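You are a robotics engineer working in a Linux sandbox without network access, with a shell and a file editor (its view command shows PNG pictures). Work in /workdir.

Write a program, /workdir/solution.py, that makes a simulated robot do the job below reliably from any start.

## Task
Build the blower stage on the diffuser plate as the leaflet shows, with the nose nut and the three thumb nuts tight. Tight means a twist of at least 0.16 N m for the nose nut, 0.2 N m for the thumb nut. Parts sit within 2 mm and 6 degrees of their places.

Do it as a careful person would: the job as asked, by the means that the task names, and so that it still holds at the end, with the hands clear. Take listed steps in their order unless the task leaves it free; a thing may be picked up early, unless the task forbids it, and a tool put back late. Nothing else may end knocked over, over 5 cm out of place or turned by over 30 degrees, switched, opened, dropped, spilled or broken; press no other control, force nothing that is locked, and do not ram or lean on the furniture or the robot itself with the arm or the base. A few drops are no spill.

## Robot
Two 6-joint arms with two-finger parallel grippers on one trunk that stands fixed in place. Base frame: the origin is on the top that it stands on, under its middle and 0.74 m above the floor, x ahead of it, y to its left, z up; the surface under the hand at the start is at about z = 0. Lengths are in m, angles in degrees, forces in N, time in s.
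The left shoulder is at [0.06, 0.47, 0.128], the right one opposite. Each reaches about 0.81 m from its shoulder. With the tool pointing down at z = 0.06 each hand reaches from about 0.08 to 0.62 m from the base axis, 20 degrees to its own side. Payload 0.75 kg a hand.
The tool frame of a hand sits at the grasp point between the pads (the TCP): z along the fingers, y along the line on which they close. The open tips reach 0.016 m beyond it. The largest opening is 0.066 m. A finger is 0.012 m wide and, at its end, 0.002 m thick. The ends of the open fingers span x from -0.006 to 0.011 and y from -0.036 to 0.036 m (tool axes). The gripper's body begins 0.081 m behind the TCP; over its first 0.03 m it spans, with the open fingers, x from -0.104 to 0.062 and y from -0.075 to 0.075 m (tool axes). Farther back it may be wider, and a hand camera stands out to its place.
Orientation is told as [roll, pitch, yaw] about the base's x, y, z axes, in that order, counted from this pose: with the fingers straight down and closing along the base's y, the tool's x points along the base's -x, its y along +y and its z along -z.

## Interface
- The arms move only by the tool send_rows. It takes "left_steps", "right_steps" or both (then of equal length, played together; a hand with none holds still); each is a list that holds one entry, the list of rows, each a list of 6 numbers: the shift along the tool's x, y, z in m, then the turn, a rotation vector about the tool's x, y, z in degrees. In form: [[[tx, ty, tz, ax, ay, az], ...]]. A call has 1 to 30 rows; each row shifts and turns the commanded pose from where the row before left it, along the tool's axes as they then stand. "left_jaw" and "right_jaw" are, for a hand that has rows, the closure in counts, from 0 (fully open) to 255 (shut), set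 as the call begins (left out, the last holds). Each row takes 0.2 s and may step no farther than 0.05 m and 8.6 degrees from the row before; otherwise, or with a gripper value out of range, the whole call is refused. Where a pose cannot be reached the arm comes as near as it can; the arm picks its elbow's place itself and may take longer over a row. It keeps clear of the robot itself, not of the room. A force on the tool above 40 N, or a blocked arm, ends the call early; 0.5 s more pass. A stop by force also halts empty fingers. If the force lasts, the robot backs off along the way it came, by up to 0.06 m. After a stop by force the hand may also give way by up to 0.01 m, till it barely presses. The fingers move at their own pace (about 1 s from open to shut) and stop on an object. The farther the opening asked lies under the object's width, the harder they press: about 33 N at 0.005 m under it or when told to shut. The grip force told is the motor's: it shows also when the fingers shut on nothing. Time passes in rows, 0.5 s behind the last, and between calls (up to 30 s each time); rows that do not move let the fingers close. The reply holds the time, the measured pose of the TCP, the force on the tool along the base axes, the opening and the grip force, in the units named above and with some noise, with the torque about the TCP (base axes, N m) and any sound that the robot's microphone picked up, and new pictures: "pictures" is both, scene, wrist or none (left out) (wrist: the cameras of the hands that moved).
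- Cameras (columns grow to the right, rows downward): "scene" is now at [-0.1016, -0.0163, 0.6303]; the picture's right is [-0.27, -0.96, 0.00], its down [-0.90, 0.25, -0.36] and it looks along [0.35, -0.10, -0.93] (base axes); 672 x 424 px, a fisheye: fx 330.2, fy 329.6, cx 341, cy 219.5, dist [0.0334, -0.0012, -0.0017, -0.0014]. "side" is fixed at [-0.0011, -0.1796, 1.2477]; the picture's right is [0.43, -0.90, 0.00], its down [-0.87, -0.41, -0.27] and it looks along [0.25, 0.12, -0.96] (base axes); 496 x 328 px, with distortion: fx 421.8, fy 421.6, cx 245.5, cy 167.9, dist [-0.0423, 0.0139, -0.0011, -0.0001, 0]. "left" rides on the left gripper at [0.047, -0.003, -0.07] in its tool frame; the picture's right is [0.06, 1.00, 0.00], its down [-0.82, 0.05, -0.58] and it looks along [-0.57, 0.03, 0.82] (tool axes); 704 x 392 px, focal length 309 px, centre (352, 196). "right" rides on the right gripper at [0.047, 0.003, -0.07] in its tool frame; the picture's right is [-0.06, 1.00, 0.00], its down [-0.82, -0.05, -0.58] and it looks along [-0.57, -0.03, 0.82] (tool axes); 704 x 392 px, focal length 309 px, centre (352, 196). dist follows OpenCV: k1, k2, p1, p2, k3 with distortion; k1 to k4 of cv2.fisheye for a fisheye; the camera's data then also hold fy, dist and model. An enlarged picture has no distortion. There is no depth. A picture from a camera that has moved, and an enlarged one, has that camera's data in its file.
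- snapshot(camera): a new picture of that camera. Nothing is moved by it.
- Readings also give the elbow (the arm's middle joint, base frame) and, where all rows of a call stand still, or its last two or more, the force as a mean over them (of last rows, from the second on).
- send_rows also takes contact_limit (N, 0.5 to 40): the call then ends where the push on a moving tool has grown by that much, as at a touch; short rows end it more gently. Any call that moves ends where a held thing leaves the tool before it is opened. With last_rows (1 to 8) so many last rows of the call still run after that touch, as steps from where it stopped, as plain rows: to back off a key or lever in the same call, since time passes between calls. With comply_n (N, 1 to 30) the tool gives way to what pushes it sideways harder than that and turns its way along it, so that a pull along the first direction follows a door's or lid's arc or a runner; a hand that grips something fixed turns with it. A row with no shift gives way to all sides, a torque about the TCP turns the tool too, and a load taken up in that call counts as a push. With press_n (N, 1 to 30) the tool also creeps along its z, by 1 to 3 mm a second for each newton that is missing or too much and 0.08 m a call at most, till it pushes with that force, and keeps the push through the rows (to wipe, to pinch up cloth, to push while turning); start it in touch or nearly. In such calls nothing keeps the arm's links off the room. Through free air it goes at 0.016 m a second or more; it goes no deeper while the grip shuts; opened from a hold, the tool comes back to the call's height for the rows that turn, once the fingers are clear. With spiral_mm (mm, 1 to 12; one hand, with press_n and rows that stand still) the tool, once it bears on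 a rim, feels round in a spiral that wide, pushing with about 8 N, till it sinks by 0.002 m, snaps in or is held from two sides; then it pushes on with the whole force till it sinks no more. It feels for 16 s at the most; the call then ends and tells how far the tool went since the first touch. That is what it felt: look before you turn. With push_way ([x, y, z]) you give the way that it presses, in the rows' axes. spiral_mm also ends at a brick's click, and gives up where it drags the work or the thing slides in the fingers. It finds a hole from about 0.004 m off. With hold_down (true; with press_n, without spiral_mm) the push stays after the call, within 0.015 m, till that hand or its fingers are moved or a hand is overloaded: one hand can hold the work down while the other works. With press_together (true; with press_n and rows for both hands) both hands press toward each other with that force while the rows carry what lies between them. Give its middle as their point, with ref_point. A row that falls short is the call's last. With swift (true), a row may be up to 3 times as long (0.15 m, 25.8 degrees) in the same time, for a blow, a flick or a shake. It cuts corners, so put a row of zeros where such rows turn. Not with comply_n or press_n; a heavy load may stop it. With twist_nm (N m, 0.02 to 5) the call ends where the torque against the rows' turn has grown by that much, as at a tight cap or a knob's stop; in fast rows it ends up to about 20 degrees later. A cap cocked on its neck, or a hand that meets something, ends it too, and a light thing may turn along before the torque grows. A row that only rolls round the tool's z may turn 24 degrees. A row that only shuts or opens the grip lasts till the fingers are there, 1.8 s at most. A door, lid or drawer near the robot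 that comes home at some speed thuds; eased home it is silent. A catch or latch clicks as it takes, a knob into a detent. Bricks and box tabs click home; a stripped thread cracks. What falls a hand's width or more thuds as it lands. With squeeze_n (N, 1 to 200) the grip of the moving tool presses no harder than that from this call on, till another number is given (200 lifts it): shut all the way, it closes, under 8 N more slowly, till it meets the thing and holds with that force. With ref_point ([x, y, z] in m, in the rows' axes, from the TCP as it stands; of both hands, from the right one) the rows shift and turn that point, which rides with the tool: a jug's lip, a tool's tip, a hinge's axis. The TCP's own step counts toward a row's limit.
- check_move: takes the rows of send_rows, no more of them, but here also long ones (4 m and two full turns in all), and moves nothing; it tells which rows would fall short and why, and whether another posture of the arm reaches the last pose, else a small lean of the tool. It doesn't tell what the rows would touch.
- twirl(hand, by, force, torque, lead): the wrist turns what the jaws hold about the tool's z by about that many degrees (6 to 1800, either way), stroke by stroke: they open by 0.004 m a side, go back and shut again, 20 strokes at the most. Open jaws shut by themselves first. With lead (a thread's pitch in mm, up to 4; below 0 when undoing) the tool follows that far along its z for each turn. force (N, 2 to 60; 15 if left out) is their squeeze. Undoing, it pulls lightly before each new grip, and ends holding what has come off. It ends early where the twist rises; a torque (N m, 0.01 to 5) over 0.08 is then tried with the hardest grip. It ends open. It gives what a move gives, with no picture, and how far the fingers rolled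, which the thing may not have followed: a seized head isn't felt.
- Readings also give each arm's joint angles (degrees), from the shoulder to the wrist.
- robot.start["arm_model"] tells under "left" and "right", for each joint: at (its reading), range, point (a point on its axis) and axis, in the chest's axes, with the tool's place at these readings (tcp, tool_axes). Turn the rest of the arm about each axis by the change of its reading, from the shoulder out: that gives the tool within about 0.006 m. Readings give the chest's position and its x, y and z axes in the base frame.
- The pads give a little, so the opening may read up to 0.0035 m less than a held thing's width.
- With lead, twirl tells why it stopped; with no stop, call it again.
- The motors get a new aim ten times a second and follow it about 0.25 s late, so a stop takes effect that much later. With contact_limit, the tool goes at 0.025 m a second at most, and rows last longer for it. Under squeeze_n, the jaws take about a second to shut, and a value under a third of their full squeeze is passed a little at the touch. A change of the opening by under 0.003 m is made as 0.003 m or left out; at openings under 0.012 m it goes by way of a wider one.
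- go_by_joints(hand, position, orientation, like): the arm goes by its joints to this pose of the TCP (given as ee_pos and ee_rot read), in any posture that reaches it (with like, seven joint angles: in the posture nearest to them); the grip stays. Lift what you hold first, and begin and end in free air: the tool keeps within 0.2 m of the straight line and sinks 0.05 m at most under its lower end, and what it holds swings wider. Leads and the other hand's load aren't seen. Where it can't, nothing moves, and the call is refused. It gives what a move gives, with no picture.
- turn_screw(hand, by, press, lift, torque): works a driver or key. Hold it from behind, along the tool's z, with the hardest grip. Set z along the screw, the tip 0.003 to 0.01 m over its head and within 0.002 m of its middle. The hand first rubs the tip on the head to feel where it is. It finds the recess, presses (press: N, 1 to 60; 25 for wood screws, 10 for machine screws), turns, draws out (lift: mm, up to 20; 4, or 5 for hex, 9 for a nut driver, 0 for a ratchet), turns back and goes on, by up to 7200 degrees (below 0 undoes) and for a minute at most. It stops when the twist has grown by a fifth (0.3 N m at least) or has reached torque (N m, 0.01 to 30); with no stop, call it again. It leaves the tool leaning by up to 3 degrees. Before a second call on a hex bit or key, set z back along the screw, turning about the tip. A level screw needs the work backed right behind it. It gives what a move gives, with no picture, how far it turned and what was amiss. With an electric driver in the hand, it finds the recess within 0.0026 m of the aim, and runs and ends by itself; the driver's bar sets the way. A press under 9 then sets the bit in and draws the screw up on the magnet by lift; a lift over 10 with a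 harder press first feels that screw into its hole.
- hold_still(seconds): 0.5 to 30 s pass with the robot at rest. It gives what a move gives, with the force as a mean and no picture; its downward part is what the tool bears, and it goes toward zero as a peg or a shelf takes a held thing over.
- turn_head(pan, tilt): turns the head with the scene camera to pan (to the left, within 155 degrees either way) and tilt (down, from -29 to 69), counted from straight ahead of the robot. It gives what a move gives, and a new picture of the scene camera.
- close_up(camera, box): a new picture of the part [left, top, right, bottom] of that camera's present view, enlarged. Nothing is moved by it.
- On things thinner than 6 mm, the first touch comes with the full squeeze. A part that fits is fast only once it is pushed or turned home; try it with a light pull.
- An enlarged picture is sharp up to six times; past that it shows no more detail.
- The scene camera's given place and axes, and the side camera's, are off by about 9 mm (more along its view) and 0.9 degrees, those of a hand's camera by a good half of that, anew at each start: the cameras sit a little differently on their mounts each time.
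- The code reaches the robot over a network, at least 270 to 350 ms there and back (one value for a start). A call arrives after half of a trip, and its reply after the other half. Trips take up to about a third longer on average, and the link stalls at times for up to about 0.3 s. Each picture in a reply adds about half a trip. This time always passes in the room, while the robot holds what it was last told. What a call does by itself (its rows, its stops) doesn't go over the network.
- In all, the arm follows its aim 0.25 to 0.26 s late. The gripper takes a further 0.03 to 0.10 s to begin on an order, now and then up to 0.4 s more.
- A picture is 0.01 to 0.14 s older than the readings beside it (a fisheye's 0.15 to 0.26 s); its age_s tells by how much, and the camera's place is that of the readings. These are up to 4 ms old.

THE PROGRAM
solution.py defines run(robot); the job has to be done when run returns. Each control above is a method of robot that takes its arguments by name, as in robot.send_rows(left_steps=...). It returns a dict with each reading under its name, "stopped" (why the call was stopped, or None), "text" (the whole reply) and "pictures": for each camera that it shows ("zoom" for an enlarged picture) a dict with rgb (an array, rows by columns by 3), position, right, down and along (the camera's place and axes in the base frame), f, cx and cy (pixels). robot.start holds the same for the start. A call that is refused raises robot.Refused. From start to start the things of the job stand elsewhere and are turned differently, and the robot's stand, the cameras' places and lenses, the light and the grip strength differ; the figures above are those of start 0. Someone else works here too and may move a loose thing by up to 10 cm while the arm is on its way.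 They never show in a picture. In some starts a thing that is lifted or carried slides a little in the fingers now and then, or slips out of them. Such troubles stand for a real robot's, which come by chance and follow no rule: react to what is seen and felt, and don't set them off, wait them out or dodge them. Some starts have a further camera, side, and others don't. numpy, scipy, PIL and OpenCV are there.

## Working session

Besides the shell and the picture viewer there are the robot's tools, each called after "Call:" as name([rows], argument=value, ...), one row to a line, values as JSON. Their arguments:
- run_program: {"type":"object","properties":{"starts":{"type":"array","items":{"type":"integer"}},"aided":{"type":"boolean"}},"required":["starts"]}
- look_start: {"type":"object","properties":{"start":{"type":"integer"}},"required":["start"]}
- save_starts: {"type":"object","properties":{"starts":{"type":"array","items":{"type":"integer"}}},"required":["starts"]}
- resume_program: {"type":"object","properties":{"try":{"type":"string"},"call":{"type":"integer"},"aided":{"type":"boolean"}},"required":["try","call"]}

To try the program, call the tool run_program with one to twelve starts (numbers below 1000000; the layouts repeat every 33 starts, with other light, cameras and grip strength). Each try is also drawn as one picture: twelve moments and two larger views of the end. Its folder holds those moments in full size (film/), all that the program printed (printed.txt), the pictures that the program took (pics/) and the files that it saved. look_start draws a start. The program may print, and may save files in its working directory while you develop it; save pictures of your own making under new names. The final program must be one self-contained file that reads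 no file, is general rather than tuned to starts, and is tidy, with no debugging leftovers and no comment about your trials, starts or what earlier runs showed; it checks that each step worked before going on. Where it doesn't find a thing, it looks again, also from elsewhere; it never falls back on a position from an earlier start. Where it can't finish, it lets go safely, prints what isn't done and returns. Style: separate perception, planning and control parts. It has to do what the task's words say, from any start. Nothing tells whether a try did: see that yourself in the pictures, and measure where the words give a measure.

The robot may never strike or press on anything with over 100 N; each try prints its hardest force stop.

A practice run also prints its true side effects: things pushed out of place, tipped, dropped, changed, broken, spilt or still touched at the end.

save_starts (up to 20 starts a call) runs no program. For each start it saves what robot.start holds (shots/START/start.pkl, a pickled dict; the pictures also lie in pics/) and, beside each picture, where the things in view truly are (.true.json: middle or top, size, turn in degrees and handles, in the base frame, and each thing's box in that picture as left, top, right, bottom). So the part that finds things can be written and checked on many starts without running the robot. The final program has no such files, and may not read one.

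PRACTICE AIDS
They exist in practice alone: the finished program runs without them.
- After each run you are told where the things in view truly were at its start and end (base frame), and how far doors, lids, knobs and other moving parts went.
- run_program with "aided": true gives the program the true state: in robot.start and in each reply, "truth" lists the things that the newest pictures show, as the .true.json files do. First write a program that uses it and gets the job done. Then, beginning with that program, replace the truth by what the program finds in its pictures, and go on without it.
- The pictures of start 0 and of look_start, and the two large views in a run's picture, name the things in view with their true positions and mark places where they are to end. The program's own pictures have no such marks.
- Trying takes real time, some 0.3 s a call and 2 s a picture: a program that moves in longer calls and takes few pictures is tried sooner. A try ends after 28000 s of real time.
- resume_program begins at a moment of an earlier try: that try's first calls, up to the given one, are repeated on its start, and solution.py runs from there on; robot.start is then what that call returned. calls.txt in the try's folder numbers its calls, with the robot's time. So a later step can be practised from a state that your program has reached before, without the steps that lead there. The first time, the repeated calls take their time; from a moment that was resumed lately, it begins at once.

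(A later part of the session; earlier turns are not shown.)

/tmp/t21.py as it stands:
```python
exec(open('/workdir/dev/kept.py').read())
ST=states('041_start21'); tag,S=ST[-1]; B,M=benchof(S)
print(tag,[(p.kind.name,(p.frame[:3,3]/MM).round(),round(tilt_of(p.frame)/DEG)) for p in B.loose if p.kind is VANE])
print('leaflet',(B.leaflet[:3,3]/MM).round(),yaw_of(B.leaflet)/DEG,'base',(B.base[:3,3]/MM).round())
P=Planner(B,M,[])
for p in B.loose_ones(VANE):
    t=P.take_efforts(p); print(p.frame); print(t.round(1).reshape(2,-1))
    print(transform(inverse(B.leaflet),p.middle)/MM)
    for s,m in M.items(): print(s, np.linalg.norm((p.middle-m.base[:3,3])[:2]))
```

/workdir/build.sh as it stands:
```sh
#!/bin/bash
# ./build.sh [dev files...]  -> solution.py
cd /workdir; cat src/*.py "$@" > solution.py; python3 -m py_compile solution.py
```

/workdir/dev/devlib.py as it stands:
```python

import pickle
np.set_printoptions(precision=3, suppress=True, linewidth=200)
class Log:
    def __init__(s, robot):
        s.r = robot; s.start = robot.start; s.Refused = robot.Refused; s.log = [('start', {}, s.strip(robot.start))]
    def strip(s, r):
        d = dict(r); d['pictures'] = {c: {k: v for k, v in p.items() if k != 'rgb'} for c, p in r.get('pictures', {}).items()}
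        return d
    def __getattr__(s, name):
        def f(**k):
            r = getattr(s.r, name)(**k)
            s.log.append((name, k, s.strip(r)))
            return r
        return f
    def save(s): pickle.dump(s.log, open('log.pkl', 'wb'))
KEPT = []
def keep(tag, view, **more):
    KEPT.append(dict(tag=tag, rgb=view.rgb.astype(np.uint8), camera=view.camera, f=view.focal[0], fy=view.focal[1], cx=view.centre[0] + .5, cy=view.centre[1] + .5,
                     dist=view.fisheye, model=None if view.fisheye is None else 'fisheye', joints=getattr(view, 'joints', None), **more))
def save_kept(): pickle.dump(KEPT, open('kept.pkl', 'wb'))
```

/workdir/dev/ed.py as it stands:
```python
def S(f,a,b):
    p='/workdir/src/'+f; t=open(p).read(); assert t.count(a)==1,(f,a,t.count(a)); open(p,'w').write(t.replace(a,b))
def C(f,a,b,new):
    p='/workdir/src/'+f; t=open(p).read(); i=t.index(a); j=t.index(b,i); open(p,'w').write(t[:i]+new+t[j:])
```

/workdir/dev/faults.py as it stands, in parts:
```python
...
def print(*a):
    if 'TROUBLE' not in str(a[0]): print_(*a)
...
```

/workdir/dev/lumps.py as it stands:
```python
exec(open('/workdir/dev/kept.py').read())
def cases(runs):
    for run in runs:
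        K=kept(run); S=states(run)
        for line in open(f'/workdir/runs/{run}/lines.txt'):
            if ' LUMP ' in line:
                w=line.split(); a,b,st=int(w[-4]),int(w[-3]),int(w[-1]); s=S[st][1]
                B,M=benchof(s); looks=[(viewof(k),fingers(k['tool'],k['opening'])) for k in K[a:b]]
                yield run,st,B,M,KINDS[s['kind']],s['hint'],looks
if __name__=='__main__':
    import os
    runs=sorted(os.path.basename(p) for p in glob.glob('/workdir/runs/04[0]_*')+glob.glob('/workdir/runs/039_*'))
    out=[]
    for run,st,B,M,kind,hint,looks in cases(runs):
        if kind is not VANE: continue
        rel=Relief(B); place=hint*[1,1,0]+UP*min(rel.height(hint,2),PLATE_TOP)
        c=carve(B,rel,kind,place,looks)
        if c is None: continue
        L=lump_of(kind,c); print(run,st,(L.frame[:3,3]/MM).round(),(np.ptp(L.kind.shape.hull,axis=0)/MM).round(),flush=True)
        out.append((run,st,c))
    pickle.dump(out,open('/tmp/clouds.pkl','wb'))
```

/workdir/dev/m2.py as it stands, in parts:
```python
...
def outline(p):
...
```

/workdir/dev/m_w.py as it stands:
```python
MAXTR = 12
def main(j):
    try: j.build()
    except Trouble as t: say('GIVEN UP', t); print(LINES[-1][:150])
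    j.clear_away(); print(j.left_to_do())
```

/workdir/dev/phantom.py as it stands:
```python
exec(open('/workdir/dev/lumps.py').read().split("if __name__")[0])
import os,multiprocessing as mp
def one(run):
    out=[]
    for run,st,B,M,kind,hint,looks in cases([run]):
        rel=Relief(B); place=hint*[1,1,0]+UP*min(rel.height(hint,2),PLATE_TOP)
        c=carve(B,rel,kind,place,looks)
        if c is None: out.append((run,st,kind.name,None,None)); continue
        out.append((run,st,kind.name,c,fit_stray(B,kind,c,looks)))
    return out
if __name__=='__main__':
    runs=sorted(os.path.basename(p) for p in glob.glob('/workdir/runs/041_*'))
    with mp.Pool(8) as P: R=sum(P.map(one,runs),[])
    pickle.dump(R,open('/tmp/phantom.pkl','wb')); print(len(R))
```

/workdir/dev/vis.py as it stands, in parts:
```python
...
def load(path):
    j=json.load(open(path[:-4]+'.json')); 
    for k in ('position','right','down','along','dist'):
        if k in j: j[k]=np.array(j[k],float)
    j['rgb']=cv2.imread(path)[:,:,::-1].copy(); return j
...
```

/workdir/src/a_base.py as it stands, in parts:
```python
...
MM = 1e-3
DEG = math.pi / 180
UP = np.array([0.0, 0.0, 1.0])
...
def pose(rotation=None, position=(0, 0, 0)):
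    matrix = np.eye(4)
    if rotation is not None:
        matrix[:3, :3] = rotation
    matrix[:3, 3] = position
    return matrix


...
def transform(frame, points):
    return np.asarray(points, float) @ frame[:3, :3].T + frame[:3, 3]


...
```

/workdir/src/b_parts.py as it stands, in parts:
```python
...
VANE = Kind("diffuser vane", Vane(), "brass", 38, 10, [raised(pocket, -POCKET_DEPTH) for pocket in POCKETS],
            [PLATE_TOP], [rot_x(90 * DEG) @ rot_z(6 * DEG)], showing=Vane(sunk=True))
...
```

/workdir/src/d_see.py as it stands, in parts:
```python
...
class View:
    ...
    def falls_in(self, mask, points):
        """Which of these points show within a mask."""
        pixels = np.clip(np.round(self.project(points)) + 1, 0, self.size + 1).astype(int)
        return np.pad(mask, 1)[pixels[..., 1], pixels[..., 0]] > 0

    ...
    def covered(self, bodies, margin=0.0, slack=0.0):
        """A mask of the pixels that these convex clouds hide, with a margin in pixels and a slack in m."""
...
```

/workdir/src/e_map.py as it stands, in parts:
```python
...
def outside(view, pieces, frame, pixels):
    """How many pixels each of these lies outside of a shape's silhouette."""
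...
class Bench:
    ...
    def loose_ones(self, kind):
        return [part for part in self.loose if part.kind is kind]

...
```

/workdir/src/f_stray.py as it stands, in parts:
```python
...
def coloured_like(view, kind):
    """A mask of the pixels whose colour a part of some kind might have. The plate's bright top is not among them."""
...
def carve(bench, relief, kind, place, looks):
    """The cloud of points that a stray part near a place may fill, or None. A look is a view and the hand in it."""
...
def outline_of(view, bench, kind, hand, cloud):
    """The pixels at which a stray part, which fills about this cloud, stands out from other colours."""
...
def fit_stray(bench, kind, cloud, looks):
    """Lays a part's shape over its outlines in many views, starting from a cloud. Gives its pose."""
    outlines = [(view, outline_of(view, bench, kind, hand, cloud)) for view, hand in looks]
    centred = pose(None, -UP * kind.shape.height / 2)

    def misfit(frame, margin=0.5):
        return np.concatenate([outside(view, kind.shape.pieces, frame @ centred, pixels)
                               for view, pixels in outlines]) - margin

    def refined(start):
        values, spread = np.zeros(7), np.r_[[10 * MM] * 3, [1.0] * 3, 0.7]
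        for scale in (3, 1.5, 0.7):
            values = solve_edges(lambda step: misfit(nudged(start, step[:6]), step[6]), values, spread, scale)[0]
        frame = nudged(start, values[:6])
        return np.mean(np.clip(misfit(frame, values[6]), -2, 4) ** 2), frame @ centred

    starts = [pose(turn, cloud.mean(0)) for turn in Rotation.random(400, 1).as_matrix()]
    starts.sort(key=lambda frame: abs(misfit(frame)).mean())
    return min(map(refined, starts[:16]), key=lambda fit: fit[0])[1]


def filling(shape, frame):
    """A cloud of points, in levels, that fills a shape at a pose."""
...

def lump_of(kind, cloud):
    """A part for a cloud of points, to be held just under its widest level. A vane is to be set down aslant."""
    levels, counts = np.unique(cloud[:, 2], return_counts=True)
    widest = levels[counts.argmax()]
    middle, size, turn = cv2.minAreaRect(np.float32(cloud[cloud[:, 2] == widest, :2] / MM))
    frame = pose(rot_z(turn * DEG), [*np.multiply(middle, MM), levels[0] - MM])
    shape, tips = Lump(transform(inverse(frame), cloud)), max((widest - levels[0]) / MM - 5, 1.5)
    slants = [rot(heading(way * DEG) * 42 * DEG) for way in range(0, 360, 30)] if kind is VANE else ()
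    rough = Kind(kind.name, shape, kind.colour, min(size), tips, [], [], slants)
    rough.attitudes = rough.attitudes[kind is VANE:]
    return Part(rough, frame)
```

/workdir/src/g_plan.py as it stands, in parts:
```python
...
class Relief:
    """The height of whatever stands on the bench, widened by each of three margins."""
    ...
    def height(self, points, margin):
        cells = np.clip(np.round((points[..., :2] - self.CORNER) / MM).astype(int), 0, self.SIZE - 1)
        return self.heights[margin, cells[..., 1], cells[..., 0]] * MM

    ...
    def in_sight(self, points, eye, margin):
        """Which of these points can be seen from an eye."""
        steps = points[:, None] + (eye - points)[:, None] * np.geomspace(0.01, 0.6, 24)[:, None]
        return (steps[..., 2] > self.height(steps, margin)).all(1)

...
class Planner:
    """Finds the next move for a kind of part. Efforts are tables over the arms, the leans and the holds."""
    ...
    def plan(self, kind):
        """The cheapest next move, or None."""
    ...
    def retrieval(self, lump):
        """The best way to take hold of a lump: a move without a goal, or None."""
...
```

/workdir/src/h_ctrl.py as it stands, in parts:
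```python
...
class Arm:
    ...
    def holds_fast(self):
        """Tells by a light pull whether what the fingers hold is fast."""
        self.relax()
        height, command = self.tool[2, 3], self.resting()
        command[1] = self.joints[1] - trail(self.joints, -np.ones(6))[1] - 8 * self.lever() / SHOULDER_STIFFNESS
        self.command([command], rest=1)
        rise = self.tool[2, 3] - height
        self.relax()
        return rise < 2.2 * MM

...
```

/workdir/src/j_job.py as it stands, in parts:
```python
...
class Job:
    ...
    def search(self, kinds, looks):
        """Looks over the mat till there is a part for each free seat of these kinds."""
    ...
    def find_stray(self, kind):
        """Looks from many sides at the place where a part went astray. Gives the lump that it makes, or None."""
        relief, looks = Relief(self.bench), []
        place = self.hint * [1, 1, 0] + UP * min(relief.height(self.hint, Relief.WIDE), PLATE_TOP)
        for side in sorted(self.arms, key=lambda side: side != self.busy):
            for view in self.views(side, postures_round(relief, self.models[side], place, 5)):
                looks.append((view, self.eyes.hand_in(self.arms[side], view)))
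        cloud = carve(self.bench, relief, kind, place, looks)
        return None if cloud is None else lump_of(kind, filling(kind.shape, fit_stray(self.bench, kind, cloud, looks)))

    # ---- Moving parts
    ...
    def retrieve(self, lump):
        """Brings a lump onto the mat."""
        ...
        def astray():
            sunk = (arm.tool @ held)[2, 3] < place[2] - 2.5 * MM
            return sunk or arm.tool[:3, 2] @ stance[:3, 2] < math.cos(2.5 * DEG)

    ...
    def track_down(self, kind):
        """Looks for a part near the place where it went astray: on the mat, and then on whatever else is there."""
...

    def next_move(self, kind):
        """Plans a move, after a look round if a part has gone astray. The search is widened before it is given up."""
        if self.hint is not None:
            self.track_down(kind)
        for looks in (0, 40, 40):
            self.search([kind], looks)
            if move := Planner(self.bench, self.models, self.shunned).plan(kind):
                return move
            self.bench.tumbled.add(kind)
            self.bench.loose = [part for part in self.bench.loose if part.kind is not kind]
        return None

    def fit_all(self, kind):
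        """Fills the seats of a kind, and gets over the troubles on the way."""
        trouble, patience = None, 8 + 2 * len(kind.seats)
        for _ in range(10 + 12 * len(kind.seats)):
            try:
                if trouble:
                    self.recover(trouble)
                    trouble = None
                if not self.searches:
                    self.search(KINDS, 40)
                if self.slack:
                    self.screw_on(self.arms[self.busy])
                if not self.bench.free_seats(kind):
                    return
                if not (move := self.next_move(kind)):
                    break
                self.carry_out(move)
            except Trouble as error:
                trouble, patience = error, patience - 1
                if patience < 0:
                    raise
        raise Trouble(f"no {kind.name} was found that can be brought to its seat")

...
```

```bash
cd /workdir; kill -- -$(cat /tmp/bash_jobs.1000/6556df963028/pid); python3 - <<'EOF'
t=open('dev/phantom.py').read()
t=t.replace("with mp.Pool(8) as P: R=sum(P.map(one,runs),[])","R=sum(map(one,runs),[])")
open('dev/phantom.py','w').write(t)
EOF
grep -h " fast " runs/03[68]_start*/lines.txt runs/041_start*/lines.txt | python3 -c "
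import sys,re,numpy as np
R=[]
for l in sys.stdin:
    z=eval(l[l.index('['):]); R.append(round(z[-2]-z[-3],1))
print(sorted(R))"
time OMP_NUM_THREADS=1 timeout 560 python3 dev/phantom.py
```

```text
[-0.2, -0.2, -0.1, -0.1, -0.1, -0.1, -0.1, -0.1, -0.1, -0.1, -0.1, 0.0, 0.0, 0.0, 0.0, 0.0, 0.0, 0.0, 0.0, 0.0, 0.0, 0.0, 0.0, 0.0, 0.0, 0.0, 0.0, 0.0, 0.0, 0.0, 0.0, 0.0, 0.0, 0.0, 0.0, 0.0, 0.0, 0.0, 0.0, 0.0, 0.0, 0.0, 0.0, 0.0, 0.0, 0.0, 0.0, 0.0, 0.0, 0.0, 0.0, 0.0, 0.0, 0.0, 0.0, 0.1, 0.1, 0.1, 0.1, 0.1, 0.1, 0.1, 0.1, 0.1, 0.1, 0.1, 0.1, 0.1, 0.1, 0.1, 0.1, 0.1, 0.1, 0.1, 0.1, 0.1, 0.1, 0.1, 0.1, 0.1, 0.1, 0.1, 0.1, 0.1, 0.1, 0.1, 0.1, 0.1, 0.1, 0.1, 0.1, 0.1, 0.1, 0.1, 0.1, 0.1, 0.1, 0.2, 0.2, 0.2, 0.2, 0.2, 0.2, 1.5, 1.7, 1.8, 2.3, 2.8, 2.9, 3.3, 3.5, 3.5, 3.5, 3.5, 3.5, 3.6, 3.6, 3.8, 4.2, 4.4, 4.5, 4.8, 4.9, 5.5, 6.2, 6.4, 6.5, 6.6, 8.2]
58
real	4m36.439s
user	4m9.814s
sys	0m15.865s
```

```bash
cd /workdir; cat > dev/phantom2.py <<'EOF'
exec(open('/workdir/dev/lumps.py').read().split("if __name__")[0])
R={(r[0],r[1]):r for r in pickle.load(open('/tmp/phantom.pkl','rb'))}
ims=[]
for run in sorted({k[0] for k in R}):
    for run,st,B,M,kind,hint,looks in cases([run]):
        _,_,_,c,F=R[run,st]
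        if c is None: print(run[4:],st,kind.name[:6],None); continue
        rel=Relief(B); fill=filling(kind.shape,F); pts=fill[::7]
        gap=rel.gap(transform(F,kind.shape.hull),0)
        ol=[(v,outline_of(v,B,kind,h,c)) for v,h in looks]
        e=np.concatenate([outside(v,kind.shape.pieces,F,p) for v,p in ol])
        agree=[];  seen=0
        for v,h in looks:
            free=v.covered(h,3,1.5*MM)==0; like=coloured_like(v,kind)
            vis=v.falls_in(free,pts)&rel.in_sight(pts,v.eye,0)
            if vis.mean()>.3: agree.append(v.falls_in(like,pts[vis]).mean())
        inside=(fill[:,2]<rel.height(fill,0)-1.5*MM).mean()
        print(run[4:],st,kind.name[:6],(transform(F,UP*kind.shape.height/2)/MM).round(),f'vol {len(c)*1.5**3/len(fill):.2f} gap {gap/MM:.0f} in {inside:.2f} n {len(e)} good {(abs(e-np.median(e))<1.2).mean():.2f} med {np.median(e):.1f} agree {np.mean(agree) if agree else 0:.2f}/{len(agree)}',flush=True)
EOF
python3 dev/phantom2.py
```

```text
start1 24 spacer [ 2. 64. 58.] vol 0.79 gap -2 in 0.00 n 72 good 0.11 med 3.5 agree 0.98/9
start1 38 thumb  [  5. -86.  59.] vol 0.99 gap -22 in 0.19 n 265 good 0.05 med 17.5 agree 0.60/2
start1 40 thumb  [ 69. -42.  60.] vol 1.09 gap -23 in 0.36 n 292 good 0.03 med 26.0 agree 0.68/3
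start1 42 thumb  [  12. -136.   73.] vol 0.84 gap 59 in 0.00 n 154 good 0.12 med 15.6 agree 0.80/5
start1 44 thumb  [ 39. -67.  58.] vol 0.42 gap -27 in 0.63 n 239 good 0.02 med 28.7 agree 0.89/3
start1 46 thumb  [ 24. -74.  59.] vol 2.06 gap -26 in 0.59 n 453 good 0.04 med 21.0 agree 0.85/3
start1 48 thumb  [ 53. -54.  60.] vol 1.15 gap -25 in 0.81 n 491 good 0.03 med 31.0 agree 0.00/0
start1 50 thumb  [ -6. -85.  56.] vol 1.18 gap -23 in 0.25 n 335 good 0.08 med 17.6 agree 0.86/3
start1 52 thumb  [ 59. -52.  59.] vol 1.10 gap -24 in 0.57 n 399 good 0.04 med 24.1 agree 0.92/2
start1 54 thumb  [ 23. -75.  60.] vol 2.15 gap -22 in 0.53 n 470 good 0.04 med 18.2 agree 0.85/3
start1 56 thumb  [ 31. -70.  58.] vol 1.86 gap -27 in 0.76 n 488 good 0.03 med 28.2 agree 0.89/3
start1 58 thumb  [ 35. -69.  61.] vol 2.36 gap -23 in 0.60 n 475 good 0.04 med 31.3 agree 0.75/3
start1 60 thumb  [ 31. -71.  60.] vol 2.29 gap -25 in 0.62 n 526 good 0.04 med 28.6 agree 0.84/3
start1 62 thumb  [ 45. -62.  61.] vol 1.77 gap -24 in 0.66 n 495 good 0.02 med 32.5 agree 0.74/3
start11 34 thumb  [-140.  -52.  109.] vol 0.96 gap 96 in 0.00 n 147 good 0.12 med 23.2 agree 0.90/4
start11 36 thumb  [-184.   -7.    4.] vol 0.15 gap -8 in 0.18 n 494 good 0.10 med 3.1 agree 0.77/10
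start11 38 thumb  [-186.   -8.    2.] vol 0.13 gap -10 in 0.28 n 453 good 0.12 med 2.6 agree 0.78/10
start11 40 thumb  [-187.   -8.    2.] vol 0.12 gap -11 in 0.32 n 453 good 0.11 med 2.3 agree 0.79/10
start11 42 thumb  [-185.   -7.    3.] vol 0.14 gap -10 in 0.22 n 468 good 0.13 med 2.5 agree 0.78/10
start11 44 thumb  [-186.   -8.    2.] vol 0.16 gap -10 in 0.27 n 461 good 0.11 med 2.9 agree 0.79/10
start11 46 thumb  [-186.   -7.    2.] vol 0.14 gap -11 in 0.27 n 469 good 0.13 med 3.1 agree 0.80/10
start11 48 thumb  [-186.   -8.    2.] vol 0.16 gap -11 in 0.25 n 464 good 0.11 med 3.1 agree 0.76/10
start11 50 thumb  [-282.  -30.   78.] vol 0.85 gap 10 in 0.00 n 123 good 0.04 med 16.7 agree 0.76/8
start11 52 thumb  [-281.   38.   48.] vol 1.02 gap 24 in 0.00 n 191 good 0.07 med 13.0 agree 0.85/9
start11 54 thumb  [-276.    6.   61.] vol 5.24 gap -40 in 0.21 n 355 good 0.08 med 35.8 agree 0.99/8
start11 56 thumb  [-296.  -37.   51.] vol 1.57 gap -9 in 0.01 n 178 good 0.03 med 17.3 agree 0.96/8
start11 58 thumb  [-337.  -40.   23.] vol 0.71 gap 3 in 0.00 n 47 good 0.28 med 0.4 agree 0.75/3
start14 5 diffus [11. 66. 54.] vol 1.03 gap -1 in 0.00 n 358 good 0.88 med -0.2 agree 0.98/10
start14 7 diffus None
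start14 12 diffus [86. 20. 55.] vol 1.12 gap 0 in 0.00 n 314 good 0.87 med 0.2 agree 0.99/10
start14 14 diffus None
start14 21 diffus [-16.  22.  37.] vol 1.47 gap -15 in 0.01 n 327 good 0.68 med 1.0 agree 1.00/9
start14 23 diffus None
start18 19 spacer None
start2 5 diffus [-17.  92.  61.] vol 1.01 gap 1 in 0.00 n 317 good 0.75 med -0.3 agree 0.98/9
start2 7 diffus [-18.  94.  61.] vol 0.88 gap 0 in 0.00 n 320 good 0.77 med -0.4 agree 0.97/9
start2 18 diffus [-28.   1.  46.] vol 1.76 gap -4 in 0.00 n 318 good 0.70 med 0.2 agree 0.99/10
start2 29 diffus [-18.  -5.  41.] vol 1.61 gap 2 in 0.00 n 338 good 0.68 med 0.2 agree 0.99/10
start22 21 spacer [-38.  69.  60.] vol 1.84 gap 1 in 0.00 n 88 good 0.16 med 2.6 agree 0.99/9
start22 36 thumb  [-23. -86.  60.] vol 0.31 gap -18 in 0.11 n 167 good 0.11 med 1.8 agree 0.67/6
start22 38 thumb  [-95.  -5.  67.] vol 1.57 gap 3 in 0.00 n 106 good 0.05 med 19.5 agree 0.72/4
start22 40 thumb  [-35. -73.  85.] vol 0.52 gap -13 in 0.03 n 304 good 0.08 med 4.7 agree 0.84/10
start26 5 diffus [-74. -13.  54.] vol 1.11 gap -0 in 0.00 n 290 good 0.88 med 0.2 agree 0.98/9
start26 15 diffus [  9. -19.  39.] vol 1.63 gap -7 in 0.00 n 310 good 0.62 med 1.4 agree 1.00/9
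start26 27 diffus [25. -1. 37.] vol 1.59 gap -13 in 0.00 n 305 good 0.60 med 0.9 agree 1.00/9
start6 5 diffus [56. 79. 54.] vol 0.67 gap 0 in 0.00 n 375 good 0.91 med 0.1 agree 0.95/10
start6 11 diffus [-63.   1.  55.] vol 0.66 gap 0 in 0.00 n 393 good 0.78 med -0.0 agree 0.91/10
start6 18 diffus [-45.  -1.  61.] vol 0.87 gap 0 in 0.00 n 237 good 0.81 med 0.2 agree 0.97/10
start6 29 diffus [-26.  13.  47.] vol 2.15 gap -4 in 0.00 n 298 good 0.57 med 1.2 agree 0.94/9
start6 31 diffus [-25.  13.  43.] vol 1.35 gap -7 in 0.11 n 310 good 0.23 med 1.9 agree 0.93/8
start8 5 diffus [-53.  45.  55.] vol 1.18 gap 0 in 0.00 n 386 good 0.89 med -0.1 agree 0.99/10
start8 11 diffus [-10.  84.  61.] vol 0.96 gap -0 in 0.00 n 268 good 0.84 med -0.4 agree 0.98/10
start8 17 diffus [ 2. 48. 55.] vol 1.34 gap -13 in 0.03 n 183 good 0.75 med 0.1 agree 0.99/9
start8 19 diffus [ 127. -231.    5.] vol 1.48 gap 0 in 0.00 n 200 good 0.97 med 0.2 agree 1.00/5
start8 29 diffus [-96.  18.  61.] vol 1.15 gap 0 in 0.00 n 308 good 0.75 med -0.2 agree 0.98/9
start9 5 diffus [76. 52. 54.] vol 1.35 gap 0 in 0.00 n 384 good 0.90 med 0.1 agree 0.99/10
start9 11 diffus [-23. -12.  39.] vol 1.46 gap -11 in 0.00 n 338 good 0.67 med 1.3 agree 0.96/9
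start9 17 diffus [-46.  34.  54.] vol 1.41 gap -1 in 0.00 n 296 good 0.68 med 0.6 agree 0.97/10
```

```bash
cd /workdir; python3 - <<'EOF'
exec(open('dev/ed.py').read())
S('h_ctrl.py','return rise < 2.2 * MM','return rise < 0.9 * MM')
S('f_stray.py','''starting from a cloud. Gives its pose."""''','''starting from a cloud.

    Gives its pose, and the usual misfit in pixels.
    """''')
S('f_stray.py','''        return np.mean(np.clip(misfit(frame, values[6]), -2, 4) ** 2), frame @ centred
''','''        return np.mean(np.clip(misfit(frame, values[6]), -2, 4) ** 2), frame
''')
S('f_stray.py','''    return min(map(refined, starts[:16]), key=lambda fit: fit[0])[1]
''','''    best = min(map(refined, starts[:16]), key=lambda fit: fit[0])[1]
    return best @ centred, np.median(misfit(best))
''')
S('f_stray.py','''def lump_of(kind, cloud):
    """A part for a cloud of points, to be held just under its widest level. A vane is to be set down aslant."""
    levels''','''def lump_of(kind, pose_):
    """A part at any pose as a lump, to be held just under its widest level. A vane is to be set down aslant."""
    cloud = filling(kind.shape, pose_)
    levels''')
t=open('src/f_stray.py').read().replace('pose_','resting').rstrip('\n')
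t+='''


def locate_stray(bench, relief, kind, place, looks):
    """The lump that a stray part near a place makes. None if nothing there has its colour, bulk and outline."""
    cloud = carve(bench, relief, kind, place, looks)
    if cloud is None:
        return None
    frame, misfit = fit_stray(bench, kind, cloud, looks)
    lump = lump_of(kind, frame)
    return lump if misfit < 5 and len(cloud) * 1.5 ** 3 > 0.55 * len(lump.kind.shape.cloud) else None
'''
open('src/f_stray.py','w').write(t)
S('j_job.py','''        cloud = carve(self.bench, relief, kind, place, looks)
        return None if cloud is None else lump_of(kind, filling(kind.shape, fit_stray(self.bench, kind, cloud, looks)))
''','''        return locate_stray(self.bench, relief, kind, place, looks)
''')
C('j_job.py','''    def next_move(self, kind):''','''    def fit_all(self, kind):''','''    def next_move(self, kind):
        """Plans a move, after a look round if a part has gone astray.

        Failing that, the parts are searched for afresh, and one that no usual hold fits is fetched as a lump.
        """
        if self.hint is not None:
            self.track_down(kind)
        for looks in (0, 40, 40):
            self.search([kind], looks)
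            if move := Planner(self.bench, self.models, self.shunned).plan(kind):
                return move
            self.bench.tumbled.add(kind)
            for part in self.bench.loose_ones(kind):
                self.bench.loose.remove(part)
                if looks:
                    self.retrieve(lump_of(kind, part.frame))
        return None

''')
EOF
cat >> /tmp/t21.py <<'EOF'
p=B.loose_ones(VANE)[0]; B.loose.remove(p); L=lump_of(VANE,p.frame); B.loose.append(L)
m=Planner(B,M,[]).retrieval(L); print(m and (m.side,m.lean/DEG,m.spin/DEG,m.width,m.cost))
EOF
python3 /tmp/t21.py | tail -1; python3 dev/lint.py; head -3 src/g_plan.py | cat -A | head; tail -3 src/e_map.py | cat -A | cut -c1-60
```

```text
('left', np.float64(12.0), np.float64(90.0), np.float64(0.021572805215802852), np.float64(4.3659718861620895))
stored, never read set()
unknown attrs ['CELL', 'CORNER', 'FLOOR', 'MARGINS', 'OFFSETS', 'ROOMY', 'Refused', 'SHARP', 'SIZE', 'SPREAD', 'STAGE', 'TIGHT', 'WIDE', 'as_euler', 'as_matrix', 'as_rotvec', 'cached_property', 'check_move', 'equations', 'from_euler', 'from_matrix', 'go_by_joints', 'hold_still', 'lru_cache', 'product', 'send_rows', 'start', 'turn_head', 'vertices', 'x']
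lines 2488 long []
$
$
# ======================================================================================$
            elif part := identify(view, patch, hidden, self.
                self.enter(part)$
        return doubts, bare$
```

```bash
cd /workdir; ./build.sh dev/devlib.py dev/wrap.py dev/m_w.py && cp -r src bak/src_042
```

```text
(no output)
```

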